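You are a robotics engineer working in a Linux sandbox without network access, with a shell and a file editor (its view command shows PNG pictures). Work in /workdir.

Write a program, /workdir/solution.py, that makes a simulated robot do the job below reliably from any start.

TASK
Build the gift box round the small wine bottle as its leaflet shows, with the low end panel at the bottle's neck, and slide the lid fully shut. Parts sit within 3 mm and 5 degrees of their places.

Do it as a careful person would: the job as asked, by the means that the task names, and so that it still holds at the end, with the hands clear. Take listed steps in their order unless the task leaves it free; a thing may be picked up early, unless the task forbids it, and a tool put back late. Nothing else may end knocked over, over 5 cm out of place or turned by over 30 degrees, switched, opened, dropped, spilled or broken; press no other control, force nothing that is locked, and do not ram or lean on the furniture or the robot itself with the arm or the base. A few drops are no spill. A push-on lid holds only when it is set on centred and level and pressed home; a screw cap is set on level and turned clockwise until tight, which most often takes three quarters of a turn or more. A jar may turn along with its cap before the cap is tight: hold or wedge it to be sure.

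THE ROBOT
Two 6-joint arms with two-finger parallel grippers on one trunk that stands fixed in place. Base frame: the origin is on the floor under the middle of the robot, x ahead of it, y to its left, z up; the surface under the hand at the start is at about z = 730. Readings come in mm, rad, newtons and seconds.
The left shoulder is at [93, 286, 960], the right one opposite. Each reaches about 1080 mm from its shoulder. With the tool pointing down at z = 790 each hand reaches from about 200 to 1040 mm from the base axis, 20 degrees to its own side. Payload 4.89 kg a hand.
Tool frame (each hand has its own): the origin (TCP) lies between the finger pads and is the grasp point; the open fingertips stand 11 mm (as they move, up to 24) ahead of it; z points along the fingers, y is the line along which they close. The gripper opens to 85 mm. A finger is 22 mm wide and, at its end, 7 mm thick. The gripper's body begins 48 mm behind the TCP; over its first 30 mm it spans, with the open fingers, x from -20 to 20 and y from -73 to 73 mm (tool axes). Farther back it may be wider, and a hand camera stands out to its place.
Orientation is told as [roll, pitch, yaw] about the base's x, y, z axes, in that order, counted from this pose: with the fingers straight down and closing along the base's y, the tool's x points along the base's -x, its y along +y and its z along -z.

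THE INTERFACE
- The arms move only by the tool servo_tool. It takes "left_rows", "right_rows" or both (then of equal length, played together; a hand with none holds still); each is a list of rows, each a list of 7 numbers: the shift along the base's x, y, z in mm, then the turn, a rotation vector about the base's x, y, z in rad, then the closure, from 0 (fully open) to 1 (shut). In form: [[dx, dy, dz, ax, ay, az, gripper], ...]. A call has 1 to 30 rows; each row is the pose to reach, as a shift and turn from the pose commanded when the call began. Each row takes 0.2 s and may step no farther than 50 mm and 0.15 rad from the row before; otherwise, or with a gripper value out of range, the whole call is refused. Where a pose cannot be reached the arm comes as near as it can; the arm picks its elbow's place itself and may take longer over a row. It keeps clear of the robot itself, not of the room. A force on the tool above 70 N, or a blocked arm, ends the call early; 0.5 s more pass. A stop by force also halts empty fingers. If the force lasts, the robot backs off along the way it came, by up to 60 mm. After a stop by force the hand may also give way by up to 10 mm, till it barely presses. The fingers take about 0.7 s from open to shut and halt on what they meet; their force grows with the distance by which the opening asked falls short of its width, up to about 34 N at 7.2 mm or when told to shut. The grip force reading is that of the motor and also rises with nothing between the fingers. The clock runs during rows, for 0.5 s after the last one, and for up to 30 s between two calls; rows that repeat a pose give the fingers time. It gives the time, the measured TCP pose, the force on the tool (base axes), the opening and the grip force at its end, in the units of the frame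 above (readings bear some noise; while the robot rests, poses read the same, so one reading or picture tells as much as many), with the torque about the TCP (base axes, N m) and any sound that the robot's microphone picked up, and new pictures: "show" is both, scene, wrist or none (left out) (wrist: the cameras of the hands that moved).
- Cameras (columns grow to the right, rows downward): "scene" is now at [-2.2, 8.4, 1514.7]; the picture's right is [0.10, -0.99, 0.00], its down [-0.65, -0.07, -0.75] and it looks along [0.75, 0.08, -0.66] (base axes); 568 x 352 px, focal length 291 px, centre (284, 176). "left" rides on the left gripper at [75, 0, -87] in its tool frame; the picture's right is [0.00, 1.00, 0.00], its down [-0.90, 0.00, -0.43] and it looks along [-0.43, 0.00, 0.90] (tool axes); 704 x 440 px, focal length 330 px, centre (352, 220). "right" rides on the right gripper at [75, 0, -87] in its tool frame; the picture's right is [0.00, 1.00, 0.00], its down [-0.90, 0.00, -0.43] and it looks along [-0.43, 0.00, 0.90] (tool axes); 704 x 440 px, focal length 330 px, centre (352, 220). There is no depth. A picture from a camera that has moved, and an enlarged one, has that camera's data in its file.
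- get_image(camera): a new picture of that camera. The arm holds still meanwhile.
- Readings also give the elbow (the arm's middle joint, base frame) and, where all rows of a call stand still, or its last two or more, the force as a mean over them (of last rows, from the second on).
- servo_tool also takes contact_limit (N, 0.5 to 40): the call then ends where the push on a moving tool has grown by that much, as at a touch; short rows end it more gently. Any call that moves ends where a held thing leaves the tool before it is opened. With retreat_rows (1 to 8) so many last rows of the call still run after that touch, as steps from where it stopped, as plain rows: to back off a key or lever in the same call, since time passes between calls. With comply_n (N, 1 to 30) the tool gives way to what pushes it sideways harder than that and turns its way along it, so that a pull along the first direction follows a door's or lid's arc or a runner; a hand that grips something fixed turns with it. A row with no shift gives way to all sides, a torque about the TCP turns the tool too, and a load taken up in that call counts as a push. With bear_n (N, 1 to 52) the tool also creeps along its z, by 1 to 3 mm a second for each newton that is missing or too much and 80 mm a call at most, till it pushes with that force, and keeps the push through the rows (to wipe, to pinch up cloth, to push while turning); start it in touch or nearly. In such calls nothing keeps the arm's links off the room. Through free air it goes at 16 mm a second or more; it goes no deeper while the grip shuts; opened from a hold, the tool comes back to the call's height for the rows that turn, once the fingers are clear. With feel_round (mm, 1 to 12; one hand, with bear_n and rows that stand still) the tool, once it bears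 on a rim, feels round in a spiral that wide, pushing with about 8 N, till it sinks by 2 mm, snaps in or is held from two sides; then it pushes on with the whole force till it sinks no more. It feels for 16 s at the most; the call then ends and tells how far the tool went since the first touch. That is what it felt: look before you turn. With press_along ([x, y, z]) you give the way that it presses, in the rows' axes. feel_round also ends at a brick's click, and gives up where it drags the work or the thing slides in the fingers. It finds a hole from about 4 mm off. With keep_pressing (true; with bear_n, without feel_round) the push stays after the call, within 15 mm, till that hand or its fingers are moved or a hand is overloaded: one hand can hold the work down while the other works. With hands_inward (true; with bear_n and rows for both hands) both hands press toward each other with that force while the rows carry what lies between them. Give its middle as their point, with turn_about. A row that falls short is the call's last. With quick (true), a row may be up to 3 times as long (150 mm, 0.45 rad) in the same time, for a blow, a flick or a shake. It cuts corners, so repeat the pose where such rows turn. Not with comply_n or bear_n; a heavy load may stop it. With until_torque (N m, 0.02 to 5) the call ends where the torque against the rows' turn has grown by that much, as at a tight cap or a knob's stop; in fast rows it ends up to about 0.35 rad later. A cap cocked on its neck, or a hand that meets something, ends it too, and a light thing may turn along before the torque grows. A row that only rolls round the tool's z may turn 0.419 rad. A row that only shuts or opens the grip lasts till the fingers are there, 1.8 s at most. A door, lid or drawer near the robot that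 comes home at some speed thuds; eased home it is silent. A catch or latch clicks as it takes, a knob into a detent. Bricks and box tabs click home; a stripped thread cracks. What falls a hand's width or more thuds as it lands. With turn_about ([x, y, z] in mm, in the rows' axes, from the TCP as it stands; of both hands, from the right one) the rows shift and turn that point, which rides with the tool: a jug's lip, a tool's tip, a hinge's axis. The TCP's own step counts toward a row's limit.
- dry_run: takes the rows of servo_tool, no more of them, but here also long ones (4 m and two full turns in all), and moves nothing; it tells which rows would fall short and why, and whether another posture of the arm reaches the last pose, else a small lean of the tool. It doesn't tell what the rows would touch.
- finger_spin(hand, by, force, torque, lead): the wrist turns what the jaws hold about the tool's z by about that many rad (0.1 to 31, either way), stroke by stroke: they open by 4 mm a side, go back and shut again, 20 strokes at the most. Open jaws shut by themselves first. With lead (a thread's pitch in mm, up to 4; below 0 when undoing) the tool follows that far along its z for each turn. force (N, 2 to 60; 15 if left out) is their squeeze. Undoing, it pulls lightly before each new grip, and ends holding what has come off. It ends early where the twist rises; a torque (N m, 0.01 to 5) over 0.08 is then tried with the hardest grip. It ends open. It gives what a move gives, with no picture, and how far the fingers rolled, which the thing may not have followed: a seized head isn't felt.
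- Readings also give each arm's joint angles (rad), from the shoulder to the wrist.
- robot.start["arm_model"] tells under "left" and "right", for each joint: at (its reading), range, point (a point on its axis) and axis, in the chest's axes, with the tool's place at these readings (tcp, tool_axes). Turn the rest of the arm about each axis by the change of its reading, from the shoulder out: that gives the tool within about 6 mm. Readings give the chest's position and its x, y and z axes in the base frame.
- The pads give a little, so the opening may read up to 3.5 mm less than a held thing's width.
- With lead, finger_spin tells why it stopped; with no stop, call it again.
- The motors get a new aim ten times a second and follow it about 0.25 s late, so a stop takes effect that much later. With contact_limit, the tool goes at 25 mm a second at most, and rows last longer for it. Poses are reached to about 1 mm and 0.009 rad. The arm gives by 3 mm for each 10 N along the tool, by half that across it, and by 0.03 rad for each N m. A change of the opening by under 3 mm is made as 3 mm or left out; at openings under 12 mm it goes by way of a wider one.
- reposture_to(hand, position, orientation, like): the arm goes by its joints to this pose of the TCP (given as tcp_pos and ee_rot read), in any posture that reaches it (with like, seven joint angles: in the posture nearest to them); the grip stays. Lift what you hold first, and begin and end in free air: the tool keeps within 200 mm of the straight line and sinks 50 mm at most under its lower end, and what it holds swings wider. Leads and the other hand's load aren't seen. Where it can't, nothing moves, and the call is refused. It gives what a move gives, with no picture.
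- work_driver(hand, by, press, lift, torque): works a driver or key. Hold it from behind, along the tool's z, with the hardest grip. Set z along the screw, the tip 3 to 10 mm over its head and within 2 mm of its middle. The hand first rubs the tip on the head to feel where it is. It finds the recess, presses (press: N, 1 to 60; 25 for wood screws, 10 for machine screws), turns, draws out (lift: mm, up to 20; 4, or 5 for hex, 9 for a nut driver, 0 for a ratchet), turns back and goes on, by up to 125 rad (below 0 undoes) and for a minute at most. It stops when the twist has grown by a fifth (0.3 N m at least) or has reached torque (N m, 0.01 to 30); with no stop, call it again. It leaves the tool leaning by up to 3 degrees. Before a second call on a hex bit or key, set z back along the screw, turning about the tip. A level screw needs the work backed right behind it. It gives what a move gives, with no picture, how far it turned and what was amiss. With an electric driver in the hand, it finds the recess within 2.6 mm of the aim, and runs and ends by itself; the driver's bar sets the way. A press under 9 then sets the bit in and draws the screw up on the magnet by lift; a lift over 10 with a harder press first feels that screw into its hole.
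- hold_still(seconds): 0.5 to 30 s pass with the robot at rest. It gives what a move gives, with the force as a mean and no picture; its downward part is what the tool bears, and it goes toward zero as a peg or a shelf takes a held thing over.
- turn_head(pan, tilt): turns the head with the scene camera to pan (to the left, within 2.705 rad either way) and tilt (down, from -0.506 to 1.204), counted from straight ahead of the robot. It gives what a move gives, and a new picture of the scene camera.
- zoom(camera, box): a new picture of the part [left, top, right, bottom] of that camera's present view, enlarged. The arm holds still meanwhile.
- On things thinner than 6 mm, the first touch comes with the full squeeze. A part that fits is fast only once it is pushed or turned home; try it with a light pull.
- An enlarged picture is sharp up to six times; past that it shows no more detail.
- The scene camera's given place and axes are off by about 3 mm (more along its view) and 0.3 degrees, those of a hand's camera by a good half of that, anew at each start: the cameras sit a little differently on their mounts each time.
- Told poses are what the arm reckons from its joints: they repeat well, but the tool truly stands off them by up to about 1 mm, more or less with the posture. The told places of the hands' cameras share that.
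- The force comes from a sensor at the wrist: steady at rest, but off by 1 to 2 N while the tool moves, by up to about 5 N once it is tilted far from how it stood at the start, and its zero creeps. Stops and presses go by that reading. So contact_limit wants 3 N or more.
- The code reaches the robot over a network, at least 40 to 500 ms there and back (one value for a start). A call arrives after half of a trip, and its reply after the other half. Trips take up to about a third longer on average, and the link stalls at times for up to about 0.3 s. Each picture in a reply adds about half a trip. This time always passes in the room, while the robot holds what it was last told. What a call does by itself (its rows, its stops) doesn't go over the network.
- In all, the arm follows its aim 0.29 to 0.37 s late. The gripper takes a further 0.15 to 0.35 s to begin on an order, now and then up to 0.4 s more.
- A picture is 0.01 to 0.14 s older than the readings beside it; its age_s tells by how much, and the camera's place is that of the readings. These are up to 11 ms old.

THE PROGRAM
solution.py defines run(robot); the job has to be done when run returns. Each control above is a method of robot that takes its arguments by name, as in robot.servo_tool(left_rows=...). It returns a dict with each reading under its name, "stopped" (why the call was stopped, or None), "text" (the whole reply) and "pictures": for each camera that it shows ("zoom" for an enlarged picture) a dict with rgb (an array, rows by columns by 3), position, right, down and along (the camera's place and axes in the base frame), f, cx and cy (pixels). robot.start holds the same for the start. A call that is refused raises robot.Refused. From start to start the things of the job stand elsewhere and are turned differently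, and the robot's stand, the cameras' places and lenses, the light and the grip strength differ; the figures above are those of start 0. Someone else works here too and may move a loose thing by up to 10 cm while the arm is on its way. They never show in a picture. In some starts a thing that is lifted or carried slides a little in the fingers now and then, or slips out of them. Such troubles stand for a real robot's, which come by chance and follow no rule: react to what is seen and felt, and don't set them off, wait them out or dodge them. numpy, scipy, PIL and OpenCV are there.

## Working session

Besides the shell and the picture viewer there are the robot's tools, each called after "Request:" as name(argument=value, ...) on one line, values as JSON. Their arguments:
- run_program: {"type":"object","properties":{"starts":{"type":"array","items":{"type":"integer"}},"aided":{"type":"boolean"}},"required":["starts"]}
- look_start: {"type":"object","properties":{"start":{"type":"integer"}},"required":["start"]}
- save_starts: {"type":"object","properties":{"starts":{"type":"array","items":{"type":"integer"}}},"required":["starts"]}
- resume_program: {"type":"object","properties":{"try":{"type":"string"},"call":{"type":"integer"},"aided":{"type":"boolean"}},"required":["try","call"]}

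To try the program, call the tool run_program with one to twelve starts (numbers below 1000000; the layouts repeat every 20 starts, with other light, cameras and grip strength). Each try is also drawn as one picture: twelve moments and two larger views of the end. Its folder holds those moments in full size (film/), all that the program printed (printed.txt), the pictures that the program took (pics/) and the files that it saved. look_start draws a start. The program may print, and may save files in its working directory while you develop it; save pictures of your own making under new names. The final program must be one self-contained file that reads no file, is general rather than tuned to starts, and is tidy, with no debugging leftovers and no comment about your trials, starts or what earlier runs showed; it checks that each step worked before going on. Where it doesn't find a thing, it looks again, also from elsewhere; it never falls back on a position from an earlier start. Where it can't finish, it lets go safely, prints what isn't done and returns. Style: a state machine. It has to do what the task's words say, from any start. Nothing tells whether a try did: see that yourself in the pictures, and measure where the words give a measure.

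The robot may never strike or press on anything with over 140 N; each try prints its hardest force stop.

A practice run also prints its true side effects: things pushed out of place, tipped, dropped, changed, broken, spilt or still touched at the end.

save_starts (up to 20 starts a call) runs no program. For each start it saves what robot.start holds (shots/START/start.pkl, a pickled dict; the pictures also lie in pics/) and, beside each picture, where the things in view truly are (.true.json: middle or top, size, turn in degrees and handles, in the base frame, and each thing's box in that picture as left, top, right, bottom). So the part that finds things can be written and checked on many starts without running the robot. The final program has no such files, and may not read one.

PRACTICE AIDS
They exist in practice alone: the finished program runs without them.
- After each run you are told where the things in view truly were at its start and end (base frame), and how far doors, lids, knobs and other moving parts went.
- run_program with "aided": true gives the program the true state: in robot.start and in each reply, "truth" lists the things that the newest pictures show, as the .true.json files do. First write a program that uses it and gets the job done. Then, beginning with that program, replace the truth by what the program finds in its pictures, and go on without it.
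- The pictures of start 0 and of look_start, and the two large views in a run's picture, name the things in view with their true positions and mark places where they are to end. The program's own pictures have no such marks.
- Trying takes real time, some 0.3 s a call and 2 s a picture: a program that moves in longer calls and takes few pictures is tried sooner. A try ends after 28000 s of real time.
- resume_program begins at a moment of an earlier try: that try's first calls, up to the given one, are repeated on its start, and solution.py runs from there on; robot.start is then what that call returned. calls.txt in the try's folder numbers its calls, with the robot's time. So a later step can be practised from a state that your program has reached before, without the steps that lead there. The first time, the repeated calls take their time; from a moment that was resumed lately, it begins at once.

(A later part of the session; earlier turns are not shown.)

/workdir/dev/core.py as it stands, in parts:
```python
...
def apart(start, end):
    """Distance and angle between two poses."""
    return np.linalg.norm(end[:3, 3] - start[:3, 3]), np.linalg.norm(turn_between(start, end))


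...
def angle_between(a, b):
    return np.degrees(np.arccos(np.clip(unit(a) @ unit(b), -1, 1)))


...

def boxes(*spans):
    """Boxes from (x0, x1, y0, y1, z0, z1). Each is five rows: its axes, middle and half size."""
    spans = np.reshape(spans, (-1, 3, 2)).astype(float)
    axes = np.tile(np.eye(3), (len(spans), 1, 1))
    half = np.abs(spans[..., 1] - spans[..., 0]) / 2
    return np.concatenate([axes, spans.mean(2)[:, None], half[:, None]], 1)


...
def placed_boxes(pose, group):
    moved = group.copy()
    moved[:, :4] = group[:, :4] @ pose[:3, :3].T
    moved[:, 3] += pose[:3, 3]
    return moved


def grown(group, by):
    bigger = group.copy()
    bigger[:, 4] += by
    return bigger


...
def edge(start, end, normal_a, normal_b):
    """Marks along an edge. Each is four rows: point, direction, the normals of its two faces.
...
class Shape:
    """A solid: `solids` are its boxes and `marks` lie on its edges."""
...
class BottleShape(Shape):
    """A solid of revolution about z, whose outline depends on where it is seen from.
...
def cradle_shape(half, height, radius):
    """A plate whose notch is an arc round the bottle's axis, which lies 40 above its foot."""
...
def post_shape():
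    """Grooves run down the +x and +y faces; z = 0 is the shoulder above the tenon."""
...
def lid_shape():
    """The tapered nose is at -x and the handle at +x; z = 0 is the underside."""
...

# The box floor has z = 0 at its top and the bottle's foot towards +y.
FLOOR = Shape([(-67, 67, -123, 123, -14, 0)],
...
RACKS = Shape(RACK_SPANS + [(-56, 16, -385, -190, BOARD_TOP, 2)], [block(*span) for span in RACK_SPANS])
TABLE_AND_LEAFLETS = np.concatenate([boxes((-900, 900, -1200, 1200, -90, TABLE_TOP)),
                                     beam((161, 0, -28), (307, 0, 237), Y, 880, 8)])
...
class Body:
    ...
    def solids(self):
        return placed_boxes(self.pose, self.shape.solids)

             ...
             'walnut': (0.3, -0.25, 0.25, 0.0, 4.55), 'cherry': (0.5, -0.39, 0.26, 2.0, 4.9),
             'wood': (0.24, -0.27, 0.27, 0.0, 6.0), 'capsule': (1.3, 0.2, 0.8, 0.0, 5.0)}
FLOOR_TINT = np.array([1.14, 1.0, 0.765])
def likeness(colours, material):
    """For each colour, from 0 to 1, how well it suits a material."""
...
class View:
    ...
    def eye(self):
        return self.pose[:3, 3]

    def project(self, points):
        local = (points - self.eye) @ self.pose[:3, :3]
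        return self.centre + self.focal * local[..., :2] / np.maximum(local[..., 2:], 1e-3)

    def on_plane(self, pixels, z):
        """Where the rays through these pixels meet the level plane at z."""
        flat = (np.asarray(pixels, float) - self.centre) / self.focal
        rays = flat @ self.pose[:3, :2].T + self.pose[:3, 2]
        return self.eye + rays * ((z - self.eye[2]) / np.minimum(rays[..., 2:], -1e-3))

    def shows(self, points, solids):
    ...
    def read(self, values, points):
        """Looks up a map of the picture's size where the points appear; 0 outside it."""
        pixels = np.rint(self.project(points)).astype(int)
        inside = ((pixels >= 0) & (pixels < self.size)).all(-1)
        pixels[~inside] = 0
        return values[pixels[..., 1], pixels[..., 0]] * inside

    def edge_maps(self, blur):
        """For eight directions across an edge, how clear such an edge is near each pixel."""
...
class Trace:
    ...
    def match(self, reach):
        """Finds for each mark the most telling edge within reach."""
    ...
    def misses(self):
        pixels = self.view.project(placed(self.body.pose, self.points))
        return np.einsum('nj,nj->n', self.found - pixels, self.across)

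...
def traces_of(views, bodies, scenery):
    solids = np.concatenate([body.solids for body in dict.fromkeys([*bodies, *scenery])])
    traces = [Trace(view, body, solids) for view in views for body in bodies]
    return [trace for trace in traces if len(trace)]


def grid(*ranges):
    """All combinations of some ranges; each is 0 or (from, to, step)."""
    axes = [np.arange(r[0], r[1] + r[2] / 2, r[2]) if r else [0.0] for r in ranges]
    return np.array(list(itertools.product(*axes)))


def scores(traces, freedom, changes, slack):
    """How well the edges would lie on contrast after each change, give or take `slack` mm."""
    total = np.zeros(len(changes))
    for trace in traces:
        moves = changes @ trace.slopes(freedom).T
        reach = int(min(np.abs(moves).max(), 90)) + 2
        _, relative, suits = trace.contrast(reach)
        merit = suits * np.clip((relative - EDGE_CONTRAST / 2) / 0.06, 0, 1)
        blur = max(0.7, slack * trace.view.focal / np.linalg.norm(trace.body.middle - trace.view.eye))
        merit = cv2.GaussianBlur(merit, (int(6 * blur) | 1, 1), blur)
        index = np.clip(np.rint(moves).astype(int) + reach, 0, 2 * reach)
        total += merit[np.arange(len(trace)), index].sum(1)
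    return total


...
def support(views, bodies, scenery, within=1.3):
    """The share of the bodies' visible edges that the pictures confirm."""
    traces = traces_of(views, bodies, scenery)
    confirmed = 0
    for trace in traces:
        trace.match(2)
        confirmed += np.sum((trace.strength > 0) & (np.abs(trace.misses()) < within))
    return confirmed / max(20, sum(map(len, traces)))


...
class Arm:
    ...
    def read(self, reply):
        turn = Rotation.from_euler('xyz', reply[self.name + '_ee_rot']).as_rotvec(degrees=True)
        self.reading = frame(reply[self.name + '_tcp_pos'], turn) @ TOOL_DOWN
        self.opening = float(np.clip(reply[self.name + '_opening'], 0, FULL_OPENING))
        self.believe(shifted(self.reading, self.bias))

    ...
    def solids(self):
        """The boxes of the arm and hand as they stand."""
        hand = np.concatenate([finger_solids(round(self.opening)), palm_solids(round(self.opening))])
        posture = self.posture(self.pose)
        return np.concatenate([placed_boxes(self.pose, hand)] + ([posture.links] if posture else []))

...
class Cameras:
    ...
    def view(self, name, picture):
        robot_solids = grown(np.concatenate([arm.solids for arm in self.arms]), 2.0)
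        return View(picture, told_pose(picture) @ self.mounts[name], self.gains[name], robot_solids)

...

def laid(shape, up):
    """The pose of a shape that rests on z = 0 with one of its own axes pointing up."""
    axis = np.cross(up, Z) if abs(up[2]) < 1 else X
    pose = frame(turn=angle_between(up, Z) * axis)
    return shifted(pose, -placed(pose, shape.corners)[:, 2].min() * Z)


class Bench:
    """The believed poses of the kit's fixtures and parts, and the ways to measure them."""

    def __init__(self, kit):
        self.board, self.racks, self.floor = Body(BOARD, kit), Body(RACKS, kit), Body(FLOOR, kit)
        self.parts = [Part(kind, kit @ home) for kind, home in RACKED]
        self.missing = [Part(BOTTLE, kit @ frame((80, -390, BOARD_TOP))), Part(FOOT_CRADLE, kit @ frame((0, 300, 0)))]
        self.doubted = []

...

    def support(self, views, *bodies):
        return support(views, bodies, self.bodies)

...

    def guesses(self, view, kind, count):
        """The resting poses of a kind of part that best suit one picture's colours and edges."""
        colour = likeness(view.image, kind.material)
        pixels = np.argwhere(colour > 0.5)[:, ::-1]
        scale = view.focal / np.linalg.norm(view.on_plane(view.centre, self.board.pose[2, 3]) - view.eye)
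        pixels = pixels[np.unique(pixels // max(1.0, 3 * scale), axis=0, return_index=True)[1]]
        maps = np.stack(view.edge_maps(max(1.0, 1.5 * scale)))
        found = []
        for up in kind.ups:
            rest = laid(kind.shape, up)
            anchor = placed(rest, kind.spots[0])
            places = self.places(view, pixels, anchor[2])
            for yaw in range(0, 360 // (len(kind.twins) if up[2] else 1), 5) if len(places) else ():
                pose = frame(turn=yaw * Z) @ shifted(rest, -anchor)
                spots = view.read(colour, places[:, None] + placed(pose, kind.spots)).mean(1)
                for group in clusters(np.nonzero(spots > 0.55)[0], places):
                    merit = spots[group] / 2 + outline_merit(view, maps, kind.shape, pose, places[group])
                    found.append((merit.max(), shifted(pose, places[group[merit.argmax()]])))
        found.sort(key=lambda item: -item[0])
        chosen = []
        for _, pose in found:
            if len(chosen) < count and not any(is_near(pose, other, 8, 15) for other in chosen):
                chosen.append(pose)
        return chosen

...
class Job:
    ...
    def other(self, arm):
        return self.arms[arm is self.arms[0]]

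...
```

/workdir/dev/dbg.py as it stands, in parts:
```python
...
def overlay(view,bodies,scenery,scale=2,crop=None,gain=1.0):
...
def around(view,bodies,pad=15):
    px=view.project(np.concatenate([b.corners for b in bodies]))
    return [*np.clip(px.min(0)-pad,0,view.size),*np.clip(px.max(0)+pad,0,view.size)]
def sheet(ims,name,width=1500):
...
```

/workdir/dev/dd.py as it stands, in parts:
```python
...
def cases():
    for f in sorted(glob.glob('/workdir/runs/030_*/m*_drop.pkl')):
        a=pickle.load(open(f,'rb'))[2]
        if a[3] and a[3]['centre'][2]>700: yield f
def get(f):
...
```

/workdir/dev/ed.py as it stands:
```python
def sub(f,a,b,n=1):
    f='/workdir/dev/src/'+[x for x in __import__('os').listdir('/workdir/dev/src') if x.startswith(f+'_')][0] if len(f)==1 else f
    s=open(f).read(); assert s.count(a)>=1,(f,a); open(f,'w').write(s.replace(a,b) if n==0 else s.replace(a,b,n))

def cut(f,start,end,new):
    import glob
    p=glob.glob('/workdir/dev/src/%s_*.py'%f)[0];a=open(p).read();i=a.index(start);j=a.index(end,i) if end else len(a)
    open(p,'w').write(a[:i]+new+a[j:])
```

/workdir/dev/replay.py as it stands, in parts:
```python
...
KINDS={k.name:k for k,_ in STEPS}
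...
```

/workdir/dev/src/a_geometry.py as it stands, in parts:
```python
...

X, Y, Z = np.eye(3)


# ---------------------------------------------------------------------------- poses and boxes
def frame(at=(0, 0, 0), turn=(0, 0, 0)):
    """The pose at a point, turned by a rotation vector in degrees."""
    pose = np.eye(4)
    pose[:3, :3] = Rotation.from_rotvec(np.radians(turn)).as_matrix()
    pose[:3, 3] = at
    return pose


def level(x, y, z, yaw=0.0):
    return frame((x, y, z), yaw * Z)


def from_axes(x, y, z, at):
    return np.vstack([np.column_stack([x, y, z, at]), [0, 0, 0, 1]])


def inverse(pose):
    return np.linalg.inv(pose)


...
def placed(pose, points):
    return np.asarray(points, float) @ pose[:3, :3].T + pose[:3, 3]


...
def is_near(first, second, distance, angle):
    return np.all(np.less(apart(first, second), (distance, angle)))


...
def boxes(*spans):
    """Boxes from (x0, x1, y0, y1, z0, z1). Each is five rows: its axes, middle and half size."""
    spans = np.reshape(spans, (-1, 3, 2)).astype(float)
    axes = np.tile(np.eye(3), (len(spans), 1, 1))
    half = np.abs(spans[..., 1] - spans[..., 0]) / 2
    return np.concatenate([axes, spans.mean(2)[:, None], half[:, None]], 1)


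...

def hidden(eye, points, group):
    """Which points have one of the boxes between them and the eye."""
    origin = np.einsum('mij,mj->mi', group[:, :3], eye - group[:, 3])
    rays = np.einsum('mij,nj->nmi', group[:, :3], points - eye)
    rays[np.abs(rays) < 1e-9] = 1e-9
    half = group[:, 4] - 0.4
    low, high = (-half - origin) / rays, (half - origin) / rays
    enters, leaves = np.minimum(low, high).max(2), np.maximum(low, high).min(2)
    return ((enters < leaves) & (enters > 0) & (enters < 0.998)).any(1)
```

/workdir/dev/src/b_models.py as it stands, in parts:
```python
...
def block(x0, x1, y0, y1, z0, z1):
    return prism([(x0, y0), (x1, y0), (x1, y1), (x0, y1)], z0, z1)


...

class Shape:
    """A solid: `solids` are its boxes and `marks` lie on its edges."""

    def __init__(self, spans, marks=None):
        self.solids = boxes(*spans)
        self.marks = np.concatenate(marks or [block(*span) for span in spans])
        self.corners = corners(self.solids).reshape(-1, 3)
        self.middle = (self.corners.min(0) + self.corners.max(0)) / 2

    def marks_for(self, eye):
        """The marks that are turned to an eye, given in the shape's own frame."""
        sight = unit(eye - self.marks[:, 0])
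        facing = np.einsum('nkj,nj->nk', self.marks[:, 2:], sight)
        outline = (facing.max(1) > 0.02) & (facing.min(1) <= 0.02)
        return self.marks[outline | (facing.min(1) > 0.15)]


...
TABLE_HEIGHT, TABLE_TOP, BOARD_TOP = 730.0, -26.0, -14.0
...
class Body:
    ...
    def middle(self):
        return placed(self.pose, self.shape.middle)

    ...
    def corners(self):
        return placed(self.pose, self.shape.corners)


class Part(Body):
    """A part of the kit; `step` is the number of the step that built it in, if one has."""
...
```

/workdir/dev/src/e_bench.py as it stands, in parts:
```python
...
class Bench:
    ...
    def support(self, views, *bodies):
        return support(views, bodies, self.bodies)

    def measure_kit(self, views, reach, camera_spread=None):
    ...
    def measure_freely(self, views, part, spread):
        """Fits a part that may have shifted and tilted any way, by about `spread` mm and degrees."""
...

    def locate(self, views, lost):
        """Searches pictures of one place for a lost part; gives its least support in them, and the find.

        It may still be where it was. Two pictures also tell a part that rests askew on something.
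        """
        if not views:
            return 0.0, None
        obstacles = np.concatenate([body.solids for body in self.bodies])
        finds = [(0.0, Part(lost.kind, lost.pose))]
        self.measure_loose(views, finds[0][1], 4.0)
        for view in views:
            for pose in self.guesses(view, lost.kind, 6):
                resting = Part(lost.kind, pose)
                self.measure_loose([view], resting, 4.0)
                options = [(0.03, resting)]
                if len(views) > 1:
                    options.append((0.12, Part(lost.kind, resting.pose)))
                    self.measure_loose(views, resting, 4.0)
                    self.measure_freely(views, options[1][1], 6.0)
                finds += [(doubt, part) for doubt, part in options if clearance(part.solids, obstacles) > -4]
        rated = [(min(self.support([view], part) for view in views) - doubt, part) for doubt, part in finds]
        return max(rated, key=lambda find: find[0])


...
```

View /tmp/a.png

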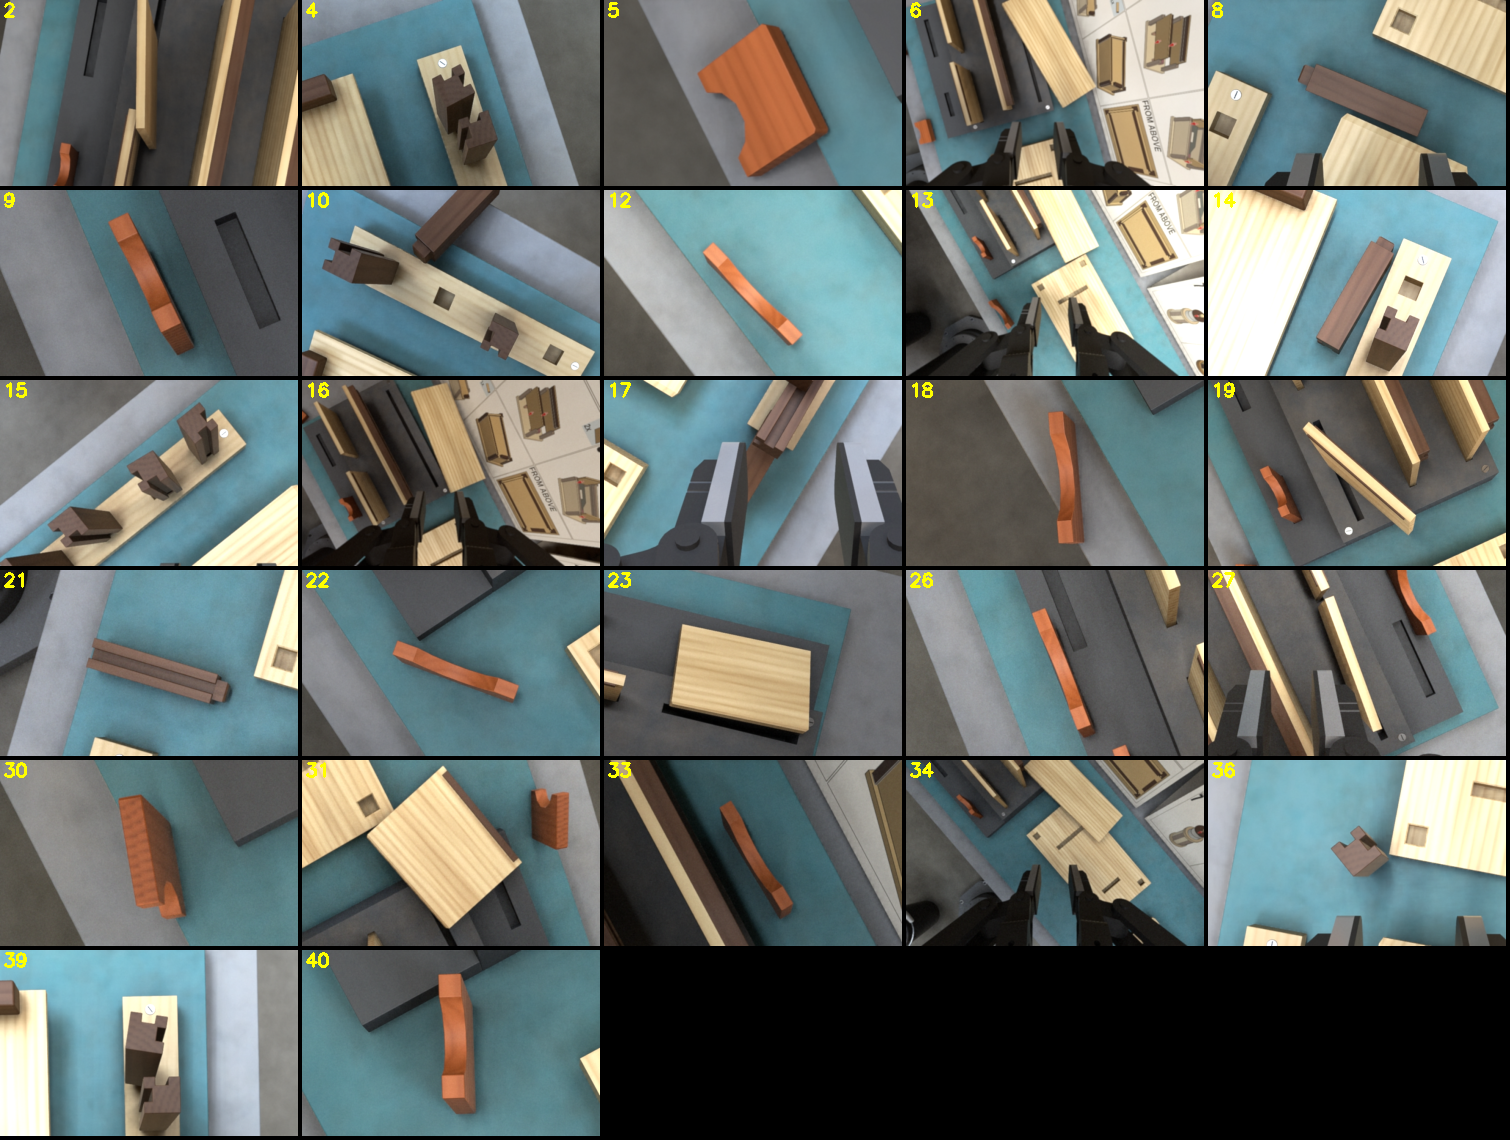

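```bash
cd /workdir/dev; cp -r src /tmp/src_before_finder; python3 - <<'E'
from ed import *
cut('a','def hidden(eye','\n\n# ----' if '\n\n# ----' in open('src/a_geometry.py').read().split('def hidden(eye')[1] else None,'''def first_hits(eye, points, group):
    """What share of its way from the eye to each point a ray goes before it enters one of the boxes."""
    origin = np.einsum('mij,mj->mi', group[:, :3], eye - group[:, 3])
    rays = np.einsum('mij,nj->nmi', group[:, :3], points - eye)
    rays[np.abs(rays) < 1e-9] = 1e-9
    half = group[:, 4] - 0.4
    low, high = (-half - origin) / rays, (half - origin) / rays
    enters, leaves = np.minimum(low, high).max(2), np.maximum(low, high).min(2)
    return np.where((enters < leaves) & (enters > 0), enters, np.inf).min(1)


def hidden(eye, points, group):
    return first_hits(eye, points, group) < 0.998


''')
cut('e','    def guesses(',None,'')
cut('e','def laid(shape','class Bench','')
sub('c','''    def on_plane(self, pixels, z):
        """Where the rays through these pixels meet the level plane at z."""
        flat = (np.asarray(pixels, float) - self.centre) / self.focal
        rays = flat @ self.pose[:3, :2].T + self.pose[:3, 2]
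        return self.eye + rays * ((z - self.eye[2]) / np.minimum(rays[..., 2:], -1e-3))
''','''    def rays(self, pixels):
        """The directions through some pixels, each 1 long in the camera's depth."""
        return (pixels - self.centre) / self.focal @ self.pose[:3, :2].T + self.pose[:3, 2]
''')
sub('c',"'capsule': (1.3, 0.2, 0.8, 0.0, 5.0)}","'capsule': (1.3, 0.2, 0.8, 0.0, 5.0),\n             'glass': (0.0, -0.05, 0.35, 0.0, 4.0)}")
E
cat > src/e_finder.py <<'E'


# ---------------------------------------------------------------------------- finding a lost part

class Relief:
    """The height of the known things over the table, in cells of the kit's frame, a little slimmed."""
    CELL, CORNER, SIZE = 2.0, np.array([-260.0, -760.0]), (760, 230)

    def __init__(self, bench):
        self.to_kit = inverse(bench.board.pose)
        heights = np.full(self.SIZE, bench.board.pose[2, 3] + TABLE_TOP, np.float32)
        group = corners(np.concatenate([body.solids for body in bench.bodies]))
        for box in group[np.argsort(group[:, :, 2].max(1))]:
            cv2.fillConvexPoly(heights, cv2.convexHull(self.cells(box)), box[:, 2].max())
        self.heights = cv2.erode(heights, np.ones((3, 3)))

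    def cells(self, points):
        return np.rint((placed(self.to_kit, points)[..., :2] - self.CORNER) / self.CELL).astype(np.int32)

    def covers(self, points):
        cells = self.cells(points)
        return ((cells >= 0) & (cells < self.SIZE[::-1])).all(-1)

    def under(self, points):
        cells = np.clip(self.cells(points), 0, np.array(self.SIZE[::-1]) - 1)
        return self.heights[cells[..., 1], cells[..., 0]]


class Clues:
    """What one picture tells of a kind of part: where its colours show unexplained, and the edges."""
    STRIDE = 4

    def __init__(self, view, kind, bodies):
        self.view = view
        pixels = np.stack(np.meshgrid(*(np.arange(self.STRIDE / 2, n, self.STRIDE) for n in view.size)), -1)
        ends = view.eye + view.rays(pixels).reshape(-1, 3)
        groups = [body.solids for body in bodies] + [view.robot_solids]
        depths = np.stack([first_hits(view.eye, ends, group).reshape(pixels.shape[:2]) for group in groups])
        self.depth = self.enlarged(np.minimum(depths.min(0), 5000))
        scale = view.focal * -view.pose[2, 2] / (view.eye[2] - TABLE_HEIGHT)
        self.colours = {}
        for material in kind.spots:
            alike = [k for k, body in enumerate(bodies) if material in body.shape.materials]
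            explained = cv2.dilate(self.enlarged(np.isin(depths.argmin(0), alike) & (depths.min(0) < 5000)), np.ones((5, 5)))
            suits = likeness(view.image, material) * (2 - 0.9 * explained) - 1
            self.colours[material] = cv2.GaussianBlur(suits.astype(np.float32), (0, 0), max(1.0, 1.2 * scale))
        self.edges = np.stack(view.edge_maps(max(1.0, 1.5 * scale)))

    def enlarged(self, values):
        return cv2.resize(values.astype(np.float32), tuple(self.view.size), interpolation=cv2.INTER_NEAREST)

    def look_up(self, points):
        """The rows and columns at which points appear, and whether the picture would show them."""
        pixels = np.rint(self.view.project(points)).astype(int)
        inside = ((pixels >= 0) & (pixels < self.view.size)).all(-1)
        columns, rows = np.moveaxis(pixels * inside[..., None], -1, 0)
        return rows, columns, inside & ((points - self.view.eye) @ self.view.pose[:3, 2] < self.depth[rows, columns] + 4)

    def colour_merit(self, material, points):
        rows, columns, shown = self.look_up(points)
        return (self.colours[material][rows, columns] * shown).mean(1)

    def edge_merit(self, marks):
        """For many sets of marks, how clearly those that form the outline lie on edges."""
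        points = marks[:, :, 0]
        facing = np.einsum('nmkj,nmj->nmk', marks[:, :, 2:], self.view.eye - points) > 0
        outline = facing[..., 0] != facing[..., 1]
        rows, columns, shown = self.look_up(points)
        along = self.view.project(points + marks[:, :, 1]) - self.view.project(points)
        directions = np.rint(np.arctan2(along[..., 0], -along[..., 1]) * 8 / np.pi).astype(int) % 8
        return ((self.edges[directions, rows, columns] - 0.2) * outline * shown).sum(1) / (outline.sum(1) + 3)


class Finder:
    """Searches pictures for a part in any attitude.

    Many trial poses are each let down till they rest on something, and rated by colours and
    edges. The better ones are varied ever more finely. A trial is a turn and a middle.
    """

    def __init__(self, bench, kind, views):
        self.kind, self.relief = kind, Relief(bench)
        self.clues = [Clues(view, kind, bench.bodies) for view in views]
        self.random = np.random.default_rng(0)
        shape = kind.shape
        self.spots = {material: spots - shape.middle for material, spots in kind.spots.items()}
        self.marks = self.random.permutation(shape.marks)[:70]
        self.marks[:, 0] -= shape.middle
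        self.feet = np.concatenate([self.marks[:, 0], np.unique(shape.corners, axis=0) - shape.middle])

    def settled(self, turns, middles):
        feet = middles[:, None] + self.feet @ turns.transpose(0, 2, 1)
        return middles + np.outer((self.relief.under(feet) - feet[..., 2]).max(1), Z)

    def merits(self, turns, middles):
        across = turns.transpose(0, 2, 1)
        marks = (self.marks.reshape(-1, 3) @ across).reshape(len(turns), -1, 4, 3)
        marks[:, :, 0] += middles[:, None]
        total = sum(clues.edge_merit(marks) for clues in self.clues)
        for material, spots in self.spots.items():
            points = middles[:, None] + spots @ across
            total += sum(clues.colour_merit(material, points) for clues in self.clues) / len(self.spots)
        return total - 10 * ~self.relief.covers(middles)

    def first_trials(self, clues, count):
        """Trials that put some spot of the part on a pixel of its colour, most of them nearly level."""
        material, spots = next(iter(self.spots.items()))
        rays = clues.view.rays(np.argwhere(clues.colours[material] > 0)[:, ::-1])
        values = clues.colours[material][clues.colours[material] > 0]
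        weights = values ** 2 * self.relief.covers(clues.view.eye + rays * (TABLE_HEIGHT + 30 - clues.view.eye[2]) / rays[:, 2:])
        if not weights.any():
            return np.eye(3)[None], clues.view.eye[None] * Z
        rays = self.random.choice(rays, count, p=weights / weights.sum(dtype=float))
        leans = self.random.normal(size=(count, 3)) * self.random.choice((0, 0.15, 0.5), (count, 1))
        turns = Rotation.from_rotvec(np.outer(self.random.uniform(0, 2 * np.pi, count), Z)) * Rotation.from_rotvec(leans)
        turns = turns.as_matrix() @ self.random.choice(QUARTER_TURNS, count)
        offsets = np.einsum('nij,nj->ni', turns, self.random.choice(spots, count))
        heights = np.full((count, 1), TABLE_HEIGHT + 30)
        for _ in range(3):
            middles = self.settled(turns, clues.view.eye + rays * (heights - clues.view.eye[2]) / rays[:, 2:] - offsets)
            heights = (middles + offsets)[:, 2:]
        return turns, middles

    def best_poses(self, count):
        """The best poses found, well apart from each other."""
        turns, middles = map(np.concatenate, zip(*(self.first_trials(clues, 3000) for clues in self.clues)))
        merits, radius = self.merits(turns, middles), np.linalg.norm(self.feet, axis=1).max()
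        for keep, spread in ((300, 7), (200, 6), (120, 5), (80, 4), (50, 3), (30, 2), (20, 1.5), (20, 1)):
            best = np.argsort(-merits)[:keep]
            noise = spread * self.random.normal(size=(2, len(best), 2000 // keep, 3))
            noise *= self.random.random(noise.shape) < 0.6
            noise[:, :, 0] = 0
            varied = Rotation.from_rotvec(1.3 / radius * noise[0].reshape(-1, 3)).as_matrix()
            turns = varied @ np.repeat(turns[best], noise.shape[2], 0)
            middles = self.settled(turns, (middles[best, None] + noise[1]).reshape(-1, 3))
            merits = self.merits(turns, middles)
            winners = merits.reshape(len(best), -1).argmax(1) + noise.shape[2] * np.arange(len(best))
            turns, middles, merits = turns[winners], middles[winners], merits[winners]
        chosen = []
        for k in np.argsort(-merits)[:20]:
            pose = from_axes(*turns[k].T, middles[k]) @ frame(-self.kind.shape.middle)
            if not any(is_near(pose @ flip, other, 5, 10) for _, other in chosen for flip in self.kind.flips):
                chosen.append((merits[k] / len(self.clues), pose))
        return chosen[:count]


E
python3 - <<'E'
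from ed import *
sub('a','''X, Y, Z = np.eye(3)
''','''X, Y, Z = np.eye(3)
QUARTER_TURNS = np.rint(Rotation.create_group('O').as_matrix())
''')
cut('b','class Shape:','    def marks_for','''class Shape:
    """A solid: `solids` are its boxes, `marks` lie on its edges, and it may pass for any of its materials."""

    def __init__(self, spans, marks=None, materials=()):
        self.solids, self.materials = boxes(*spans), materials
        self.marks = np.concatenate(marks or [block(*span) for span in spans])
        self.corners = corners(self.solids).reshape(-1, 3)
        self.middle = (self.corners.min(0) + self.corners.max(0)) / 2

''')
E
sed -n '/^@dataclass(frozen/,/^# The box floor/p' src/b_models.py | head -5; grep -n "\.material\|\.spots\|\.ups" src/*.py
```

```text
@dataclass(frozen=True, eq=False)
class Kind:
    """A sort of part.

    spots: points inside it that show its material. ups: its axes that can point up when it
src/b_models.py:46:        self.solids, self.materials = boxes(*spans), materials
src/b_models.py:221:        self.shape, self.pose, self.material = shape, pose, material
src/b_models.py:240:        super().__init__(kind.shape, pose, {BOTTLE: None, SIDE_PANEL: 'wood'}.get(kind, kind.material))
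src/c_vision.py:110:        suits = likeness(colours, self.body.material) if self.body.material else np.ones(line.shape[:2])
src/e_finder.py:42:        for material in kind.spots:
src/e_finder.py:43:            alike = [k for k, body in enumerate(bodies) if material in body.shape.materials]
src/e_finder.py:86:        self.spots = {material: spots - shape.middle for material, spots in kind.spots.items()}
src/e_finder.py:100:        for material, spots in self.spots.items():
src/e_finder.py:102:            total += sum(clues.colour_merit(material, points) for clues in self.clues) / len(self.spots)
src/e_finder.py:107:        material, spots = next(iter(self.spots.items()))
```

```bash
cd /workdir/dev; python3 - <<'E'
from ed import *
cut('b','class Shape:','    def marks_for','''class Shape:
    """A solid: `solids` are its boxes and `marks` lie on its edges."""

    def __init__(self, spans, marks=None):
        self.solids = boxes(*spans)
        self.marks = np.concatenate(marks or [block(*span) for span in spans])
        self.corners = corners(self.solids).reshape(-1, 3)
        self.middle = (self.corners.min(0) + self.corners.max(0)) / 2

''')
cut('b','@dataclass(frozen=True, eq=False)','# The box floor has','''@dataclass(frozen=True, eq=False)
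class Kind:
    """A sort of part.

    spots:      for each of its materials, points inside it that show this material
    material:   what borders all its edges, if that is the same all over
    sites:      where fingers can take it, best first: the axis along which they close, the box between them
    twins:      turns about z that leave it as it was
    lookalikes: turns about z that change it only a little
    entries:    how far before its seat it meets the box, each time anew
    pauses:     how far before its seat it is looked at again
    way_out:    the floor's direction from which it comes
    play:       how far it may lie off its seat: along the floor's y, upward, and as a lean
    joint:      what holds it in the box
    sag:        how far its weight may tilt it against the pads
    """
    name: str
    shape: Shape
    spots: dict
    material: str
    sites: tuple
    twins: tuple = (0,)
    lookalikes: tuple = ()
    entries: tuple = (7.5,)
    pauses: tuple = ()
    way_out: tuple = (0, 0, 1)
    play: tuple = (0.4, 3.0, 1.5)
    joint: str = 'cradles'
    sag: float = 0.25

    @functools.cached_property
    def flips(self):
        """The distinct quarter turns about its middle after which it fills much the same room."""
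        size, middle, flips = np.ptp(self.shape.corners, axis=0), self.shape.middle, []
        for turn in QUARTER_TURNS:
            flip = from_axes(*turn, middle) @ frame(-middle)
            known = any(is_near(flip, other @ level(0, 0, 0, twin), 1, 1) for other in flips for twin in self.twins)
            if not known and np.allclose(np.abs(turn) @ size, size, atol=8):
                flips.append(flip)
        return flips


def panel_kind(name, shape, material, half, height, face, twins):
    sites = [(1, (x - 11, x + 11, *face, height - 18, height)) for x in (0, -half / 2, half / 2)]
    sites += [(2, (x - 11, x + 11, -3, 3, 0, height)) for x in (0, -half / 2, half / 2)]
    spots = {'pine': grid((3 - half, half - 3, (half - 3) / 4), 0, (3, height - 3, (height - 6) / 4))}
    return Kind(name, shape, spots, material, tuple(sites), twins, entries=(76.0,), pauses=(80.0,), joint='grooves')


def cradle_kind(name, half, height, radius, sites):
    points = grid((2.5 - half, half - 2.5, (half - 2.5) / 4), 0, (2.5, height - 2.5, (height - 5) / 4))
    spots = {'cherry': points[np.linalg.norm(points - 40 * Z, axis=1) > radius + 2]}
    return Kind(name, cradle_shape(half, height, radius), spots, 'cherry', sites, (0, 180),
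                play=(0.4, 3.0, 3.0), joint='socket')


# Plates have x along their length, y across their faces and z = 0 at their lower edge.
POST = Kind('corner post', post_shape(), {'walnut': grid((-5, 5, 10), (-5, 5, 10), (-3, 73, 9.5))}, 'walnut',
            tuple((axis, (-9, 9, -9, 9, z, z + 30)) for z in (46, 23) for axis in (0, 1)),
            lookalikes=(90, 180, 270), play=(0.4, 3.0, 3.0), joint='socket')
FOOT_CRADLE = cradle_kind('foot cradle', 35, 27, 26.4,
                          ((0, (-35, 35, -4, 4, 11, 27)), (0, (-35, 35, -4, 4, 0, 16)),
                           (1, (9, 31, -4, 4, 10, 21)), (1, (-31, -9, -4, 4, 10, 21))))
NECK_CRADLE = cradle_kind('neck cradle', 22, 37, 13.4, ((1, (-11, 11, -4, 4, 11, 29)), (0, (-22, 22, -4, 4, 15, 37))))
BOTTLE = Kind('bottle', BottleShape(),
              {'capsule': grid((-6, 6, 12), (-6, 6, 12), (163, 191, 7)),
               'glass': grid((-12, 12, 24), (-12, 12, 24), (8, 116, 18))}, None,
              ((0, (-26, 26, -9, 9, 67, 89)), (0, (-26, 26, -9, 9, 82, 104))), tuple(range(0, 360, 10)),
              entries=(10.0,), play=(3.0, 3.0, 1.5))
SIDE_PANEL = panel_kind('side panel', Shape([(-103, 103, -3, 3, 0, 76), (-98.6, 98.6, 3, 13, 71, 76),
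                                             (-98.6, 98.6, 3, 13, 58.7, 64.7)]), 'wood', 103, 76, (-3, 13), (0,))
TALL_PANEL = panel_kind('tall end panel', Shape([(-47, 47, -3, 3, 0, 76)]), 'pine', 47, 76, (-4, 4), (0, 180))
LOW_PANEL = panel_kind('low end panel', Shape([(-47, 47, -3, 3, 0, 64)]), 'pine', 47, 64, (-3, 3), (0, 180))
LID = Kind('lid', lid_shape(), {'pine': grid((-106, 90, 28), (-38, 38, 19), (3, 3, 1))}, 'pine',
           ((0, (94.5, 110.5, -11, 11, 7, 22)),),
           entries=(222.0, 204.0, 6.0), pauses=(180.0, 100.0, 25.0), way_out=(0, -1, 0), play=(3.0, 0.2, 0.1),
           joint='rails', sag=0.5)

''')
sub('b',"{BOTTLE: None, SIDE_PANEL: 'wood'}.get(kind, kind.material)","kind.material")
s=open('src/c_vision.py').read();i=s.index('def grid(');j=s.index('def scores(');g=s[i:j]
cut('c','def grid(','def scores(','')
sub('a','def boxes(',g+'def boxes(')
import os;os.rename('src/e_finder.py','src/d_finder.py');os.rename('src/d_arm.py','src/h_arm.py');os.rename('src/d_finder.py','src/i_finder.py')
os.rename('src/h_arm.py','src/d_arm.py')
sub('i','''    def __init__(self, view, kind, bodies):
''','''    def __init__(self, view, kind, bench):
''')
cut('i','        groups = [body.solids','        self.edges =','''        depth = first_hits(view.eye, ends, np.concatenate([body.solids for body in bench.bodies] + [view.robot_solids]))
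        self.depth = self.enlarged(np.minimum(depth, 5000).reshape(pixels.shape[:2]))
        scale = view.focal * -view.pose[2, 2] / (view.eye[2] - TABLE_HEIGHT)
        self.colours = {}
        for material in kind.spots:
            explained = first_hits(view.eye, ends, grown(bench.showing(material), 1.5)) < depth
            suits = likeness(view.image, material) * (2 - 0.8 * self.enlarged(explained.reshape(pixels.shape[:2]))) - 1
            self.colours[material] = cv2.GaussianBlur(suits.astype(np.float32), (0, 0), max(1.0, 1.2 * scale))
''')
sub('i','Clues(view, kind, bench.bodies)','Clues(view, kind, bench)')
sub('e','''    def support(self, views''','''    def showing(self, material):
        """The boxes of the known things that show a material; any wood may look like walnut in the shade."""
        group = [part.solids for part in self.parts if material in (*part.kind.spots, 'walnut')]
        group += [self.floor.solids, self.racks.solids[PINE_RACKS]] if material == 'pine' else []
        return np.concatenate(group + [placed_boxes(self.board.pose, TABLE_AND_LEAFLETS[1:])])

    def support(self, views''')
sub('b','TABLE_AND_LEAFLETS =','PINE_RACKS = [0, 3]\nTABLE_AND_LEAFLETS =')
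E
cat > build.sh <<'E'
#!/bin/bash
cd /workdir/dev/src; cat a_*.py b_*.py c_*.py d_*.py i_*.py e_*.py f_*.py g_*.py > /workdir/dev/core.py
E
bash build.sh; cat > t15.py <<'E'
from dd import *
import time,sys
sel=[int(a) for a in sys.argv[1:]]
for k,f in enumerate(cases()):
    if sel and k not in sel: continue
    views,b,a=get(f);kind=KINDS[a[0]];t=a[3];t0=time.time()
    F=Finder(b,kind,views[:1+a[4]]);t1=time.time();P=F.best_poses(4)
    print(k,a[0][:9],t['tilt'],*[f"{m:.2f}:{np.linalg.norm(placed(p,kind.shape.middle)-t['centre']):.0f}/{angle_between(p[:3,2],Z):.0f}" for m,p in P],f'{t1-t0:.1f} {time.time()-t1:.1f}s',flush=True)
E
OMP_NUM_THREADS=1 python3 t15.py
```

```text
0 corner po 0 0.89:8/178 0.85:9/176 0.84:8/179 2.2 2.4s
1 foot crad 0 0.99:2/1 0.98:3/1 0.98:2/2 0.97:3/3 1.5 2.3s
2 low end p 9 0.98:2/9 0.96:2/7 0.96:2/171 0.96:2/8 1.5 2.3s
3 lid 0 0.78:1/1 0.64:17/1 0.62:16/140 0.61:16/180 1.5 2.4s
4 corner po 0 0.95:1/1 0.94:3/3 0.90:3/2 2.1 2.3s
5 neck crad 114 1.26:1/114 1.26:1/116 1.26:1/114 1.25:2/117 1.4 2.2s
6 side pane 101 1.02:10/79 1.00:4/65 0.95:8/110 0.94:3/102 1.5 2.4s
7 corner po 0 1.07:8/178 1.6 2.3s
8 corner po 90 1.07:4/93 1.02:3/90 1.9 2.3s
9 neck crad 0 1.34:1/1 1.34:1/1 1.34:1/2 1.33:1/2 1.4 2.1s
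10 corner po 109 0.80:213/91 0.79:215/85 0.76:215/88 0.72:214/89 1.7 2.2s
11 corner po 0 0.79:8/178 0.72:8/3 2.0 2.4s
12 foot crad 0 1.46:2/6 1.46:2/5 1.46:2/5 1.45:2/6 1.4 2.2s
13 side pane 90 0.71:10/93 0.69:18/123 0.67:10/95 0.65:27/124 1.5 2.5s
14 corner po 90 0.91:144/179 0.87:144/180 1.9 2.5s
15 corner po 0 0.95:2/2 0.90:3/173 2.1 2.3s
16 side pane 102 1.05:9/75 1.02:2/103 1.01:6/119 1.01:6/59 1.6 2.7s
17 corner po 104 0.66:3/108 0.64:4/76 0.61:2/77 0.60:1/104 2.4 2.6s
18 foot crad 0 1.27:2/1 1.26:1/1 1.26:2/1 1.26:1/1 1.6 2.3s
19 tall end  0 1.12:2/1 1.12:2/179 1.12:2/179 1.11:2/1 1.5 2.6s
20 lid 0 0.58:4/9 0.55:11/1 0.54:13/143 0.53:15/178 1.6 2.6s
21 corner po 90 1.18:1/89 1.10:3/90 2.1 2.4s
22 foot crad 0 1.42:1/3 1.41:1/1 1.41:1/2 1.41:1/1 1.6 2.1s
23 low end p 109 1.51:1/73 1.51:1/74 1.51:1/107 1.50:1/75 1.5 2.3s
24 lid 0 0.68:5/2 0.54:16/179 0.49:14/174 0.48:65/42 1.4 2.4s
25 corner po 0 1.03:8/178 1.9 2.3s
26 foot crad 0 1.42:2/1 1.41:2/0 1.41:2/0 1.41:2/1 1.5 2.2s
27 low end p 0 1.00:1/1 1.00:1/0 0.99:1/0 0.98:1/180 1.5 2.2s
28 corner po 0 0.96:8/178 0.93:8/179 0.83:8/179 0.82:8/0 1.7 2.4s
29 corner po 0 0.98:8/179 2.1 2.4s
30 neck crad 90 1.20:1/90 1.20:2/89 1.20:2/90 1.20:1/89 1.4 2.1s
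31 tall end  107 1.40:2/73 1.40:2/109 1.39:2/73 1.37:2/105 1.6 2.3s
32 corner po 0 0.89:8/178 1.9 2.3s
33 foot crad 0 1.08:1/1 1.07:2/175 1.07:1/174 1.07:1/176 1.4 2.3s
34 side pane 96 0.83:8/86 0.74:7/94 0.72:45/68 0.72:13/74 1.5 2.5s
35 lid 0 0.74:2/1 0.66:15/0 0.64:30/44 0.62:20/177 1.4 2.3s
36 corner po 0 1.01:1/1 2.3 2.8s
37 tall end  0 0.83:20/3 0.82:21/176 0.82:20/177 0.81:21/4 1.8 2.7s
38 lid 0 0.50:15/179 0.49:2/4 0.40:6/5 0.28:50/178 1.8 2.5s
39 corner po 0 1.02:2/0 2.2 2.6s
40 neck crad 0 1.38:1/2 1.37:1/2 1.37:1/1 1.37:1/1 1.5 2.2s
41 lid 0 0.57:3/3 0.56:21/179 0.56:16/176 0.55:17/3 1.6 2.6s
```

```bash
cd /workdir/dev; python3 - <<'E'
from ed import *
cut('c','def support(',None,'''def tally(views, bodies, scenery, within=1.3):
    """How many marks on the bodies' visible edges the pictures confirm, and how many there are."""
    traces = traces_of(views, bodies, scenery)
    confirmed = 0
    for trace in traces:
        trace.match(2)
        confirmed += np.sum((trace.strength > 0) & (np.abs(trace.misses()) < within))
    return confirmed, sum(map(len, traces))


''')
sub('e','''        return support(views, bodies, self.bodies)
''','''        """The share of the bodies' visible edges that the pictures confirm."""
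        confirmed, count = tally(views, bodies, self.bodies)
        return confirmed / max(20, count)
''')
open('src/e_bench.py','a').write('''    def locate(self, views, lost):
        """Searches pictures of one place for a lost part; gives its support in them, and the find.

        It may have stayed where it was, or fallen back into its rack.
        """
        def weighed(pose):
            part = Part(lost.kind, pose)
            self.measure_freely(views, part, 4.0)
            confirmed, count = tally(views, [part], self.bodies)
            return confirmed - 0.55 * count, confirmed / max(20, count), part

        homes = [lost.pose] + [self.board.pose @ home for kind, home in RACKED if kind is lost.kind]
        homes = [home for home in homes if all(apart(home, part.pose)[0] > 12 for part in self.parts)]
        finds = [weighed(pose) for pose in homes + Finder(self, lost.kind, views).best_poses(5)]
        finds.sort(key=lambda find: -find[0])
        finds += [weighed(part.pose @ flip) for _, _, part in finds[:2] for flip in lost.kind.flips]
        self.finds = sorted(finds, key=lambda find: -find[0])
        return max(finds, key=lambda find: find[0])[1:]


''')
sub('i','''for _, other in chosen for flip in self.kind.flips):
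                chosen.append((merits[k] / len(self.clues), pose))''','''for other in chosen for flip in self.kind.flips):
                chosen.append(pose)''')
E
bash build.sh; cat > t15.py <<'E'
from dd import *
import time,sys
from multiprocessing import Pool
C=list(cases())
def one(k):
    f=C[k];views,b,a=get(f);kind=KINDS[a[0]];t=a[3];t0=time.time();out=[]
    lost=Part(kind,a[1])
    def d(p): return f"{np.linalg.norm(p.middle-t['centre']):.0f}/{angle_between(p.pose[:3,2],Z):.0f}"
    for vs in (views[:1+a[4]],views[1+a[4]:]):
        if not vs: continue
        s,p=b.locate(vs,lost);lost=p
        alt=next((x for x in b.finds if not any(is_near(x[2].pose@level(0,0,0,tw),p.pose,4,10) for tw in kind.twins)),None)
        out.append(f"s{s:.2f} {d(p)} e{b.finds[0][0]:.0f}"+(f" alt {d(alt[2])} e{alt[0]:.0f}" if alt else ''))
    ims=[]
    for v in vs:
        c=around(v,[p],12)
        if min(c[2]-c[0],c[3]-c[1])>5: ims.append(overlay(v,[p],b.bodies,min(3,330/max(c[2]-c[0],c[3]-c[1],1)),c,1.6))
    sheet(ims,f'/tmp/c{k}.png',1020)
    return f"{k} {a[0][:9]} t{t['tilt']} "+' | '.join(out)+f' {time.time()-t0:.0f}s'
if __name__=='__main__':
    for r in Pool(2).imap(one,[int(a) for a in sys.argv[1:]] or range(len(C))): print(r,flush=True)
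E
OMP_NUM_THREADS=1 python3 t15.py
```

```text
0 corner po t0 s0.92 1/0 e161 alt 8/180 e104 | s0.97 1/0 e146 alt 8/180 e84 15s
1 foot crad t0 s0.92 3/1 e141 alt 3/178 e46 | s0.85 2/0 e100 alt 2/180 e-27 10s
2 low end p t9 s0.86 2/8 e83 alt 2/172 e83 | s0.88 2/171 e62 alt 2/9 e62 9s
3 lid t0 s0.91 1/0 e196 alt 16/180 e113 | s0.90 1/0 e128 alt 16/180 e79 12s
4 corner po t0 s0.89 1/0 e199 alt 1/0 e119 | s0.90 1/0 e155 alt 7/180 e72 15s
5 neck crad t114 s0.81 1/114 e103 alt 1/66 e-30 | s0.67 1/113 e29 alt 79/0 e0 10s
6 side pane t101 s0.72 2/75 e86 alt 1/101 e74 | s0.81 1/101 e66 alt 1/79 e38 14s
7 corner po t0 s0.94 1/0 e141 alt 1/0 e92 | s0.96 1/0 e109 alt 8/180 e53 12s
8 corner po t90 s0.88 2/90 e133 alt 2/90 e123 | s0.80 2/90 e72 alt 2/90 e62 14s
9 neck crad t0 s0.74 2/0 e85 alt 2/179 e22 | s0.66 2/0 e34 alt 2/180 e-11 10s
10 corner po t109 s0.84 212/90 e111 alt 213/90 e92 | s0.90 1/109 e116 alt 1/109 e70 14s
11 corner po t0 s0.97 2/0 e171 alt 9/180 e114 | s0.95 2/0 e105 alt 2/0 e53 15s
12 foot crad t0 s0.96 2/1 e219 alt 2/178 e41 | s0.89 2/0 e133 alt 2/180 e-13 9s
13 side pane t90 s0.37 82/12 e-57 alt 66/180 e-60 | s0.86 2/90 e50 alt 2/86 e46 13s
14 corner po t90 s0.96 143/0 e162 alt 145/180 e94 | s0.89 1/91 e78 alt 1/91 e49 12s
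15 corner po t0 s0.92 1/0 e134 alt 8/180 e80 | s0.76 1/0 e49 alt 8/180 e12 14s
16 side pane t102 s0.76 1/77 e113 alt 1/102 e89 | s0.85 2/101 e76 alt 1/79 e62 14s
17 corner po t104 s0.61 2/102 e14 alt 8/77 e6 | s0.58 3/104 e5 alt 151/0 e0 13s
18 foot crad t0 s0.81 2/0 e160 alt 2/179 e12 | s0.80 1/0 e116 alt 1/180 e-43 10s
19 tall end  t0 s0.83 2/0 e85 alt 2/180 e85 | s0.86 2/0 e65 alt 2/180 e65 10s
20 lid t0 s0.89 2/1 e186 alt 16/179 e99 | s0.89 2/0 e128 alt 15/179 e78 12s
21 corner po t90 s0.91 1/90 e179 alt 1/90 e152 | s0.79 1/90 e85 alt 1/90 e83 14s
22 foot crad t0 s0.84 0/0 e151 alt 0/180 e15 | s0.71 1/0 e59 alt 1/180 e-28 10s
23 low end p t109 s0.76 1/72 e75 alt 1/108 e75 | s0.80 1/71 e61 alt 1/109 e60 10s
24 lid t0 s0.91 2/0 e195 alt 16/180 e104 | s0.89 1/0 e125 alt 16/180 e75 12s
25 corner po t0 s0.93 2/1 e137 alt 8/179 e85 | s0.89 2/1 e85 alt 2/1 e35 13s
26 foot crad t0 s0.90 1/1 e181 alt 1/179 e34 | s0.60 1/0 e19 alt 0/180 e-21 9s
27 low end p t0 s0.91 1/0 e100 alt 1/180 e100 | s0.78 2/179 e30 alt 2/1 e30 10s
28 corner po t0 s0.95 1/0 e163 alt 8/180 e108 | s0.81 1/0 e70 alt 1/0 e39 14s
29 corner po t0 s0.93 1/0 e150 alt 8/180 e96 | s0.98 2/0 e124 alt 2/0 e76 13s
30 neck crad t90 s0.89 1/90 e159 alt 1/89 e-2 | s0.65 1/90 e34 alt 76/0 e-8 11s
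31 tall end  t107 s0.79 2/74 e88 alt 2/106 e88 | s0.83 2/107 e79 alt 2/73 e78 9s
32 corner po t0 s0.93 1/0 e133 alt 1/0 e82 | s0.97 1/0 e101 alt 1/0 e54 13s
33 foot crad t0 s0.90 1/0 e127 alt 1/180 e40 | s0.90 1/0 e127 alt 1/180 e13 10s
34 side pane t96 s0.72 1/95 e59 alt 2/84 e18 | s0.66 1/95 e26 alt 2/83 e17 13s
35 lid t0 s0.94 2/1 e224 alt 16/179 e123 | s0.96 1/0 e153 alt 16/179 e88 11s
36 corner po t0 s0.93 2/0 e171 alt 1/0 e100 | s0.93 2/0 e110 alt 2/0 e58 14s
37 tall end  t0 s0.94 2/180 e99 alt 2/0 e99 | s0.97 2/180 e81 alt 2/0 e81 9s
38 lid t0 s0.91 1/0 e192 alt 16/180 e93 | s0.95 1/0 e134 alt 16/180 e86 12s
39 corner po t0 s0.86 3/0 e159 alt 3/0 e116 | s0.78 3/0 e90 alt 3/0 e49 14smultiprocessing.pool.RemoteTraceback: 
"""
Traceback (most recent call last):
  File "/workdir/dev/t15.py", line 18, in one
    sheet(ims,f'/tmp/c{k}.png',1020)
    ~~~~~^^^^^^^^^^^^^^^^^^^^^^^^^^^
  File "/workdir/dev/dbg.py", line 26, in sheet
    H=sum(max(i.shape[0] for i in r)+4 for r in rows)
  File "/workdir/dev/dbg.py", line 26, in <genexpr>
    H=sum(max(i.shape[0] for i in r)+4 for r in rows)
          ~~~^^^^^^^^^^^^^^^^^^^^^^^
ValueError: max() iterable argument is empty
"""

The above exception was the direct cause of the following exception:

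Traceback (most recent call last):
  File "/workdir/dev/t15.py", line 21, in <module>
    for r in Pool(2).imap(one,[int(a) for a in sys.argv[1:]] or range(len(C))): print(r,flush=True)
             ~~~~~~~~~~~~^^^^^^^^^^^^^^^^^^^^^^^^^^^^^^^^^^^^^^^^^^^^^^^^^^^^^
ValueError: max() iterable argument is empty
```

```bash
cd /workdir/dev; python3 - <<'E'
from dd import *
C=list(cases());ims=[]
for k,idx in ((31,(4,5,6)),(23,(4,5,6)),(19,(5,)),(40,(4,5)),(13,(1,2,3))):
    views,b,a=get(C[k])
    for i in idx:
        im=cv2.resize(overlay(views[i],[],[],1,None,1.3),(496,310),interpolation=cv2.INTER_AREA);cv2.putText(im,f'{k}',(3,16),0,.6,(0,255,255),2);ims.append(im)
sheet(ims,'/tmp/a.png',1500)
E
```

```text
(no output)
```

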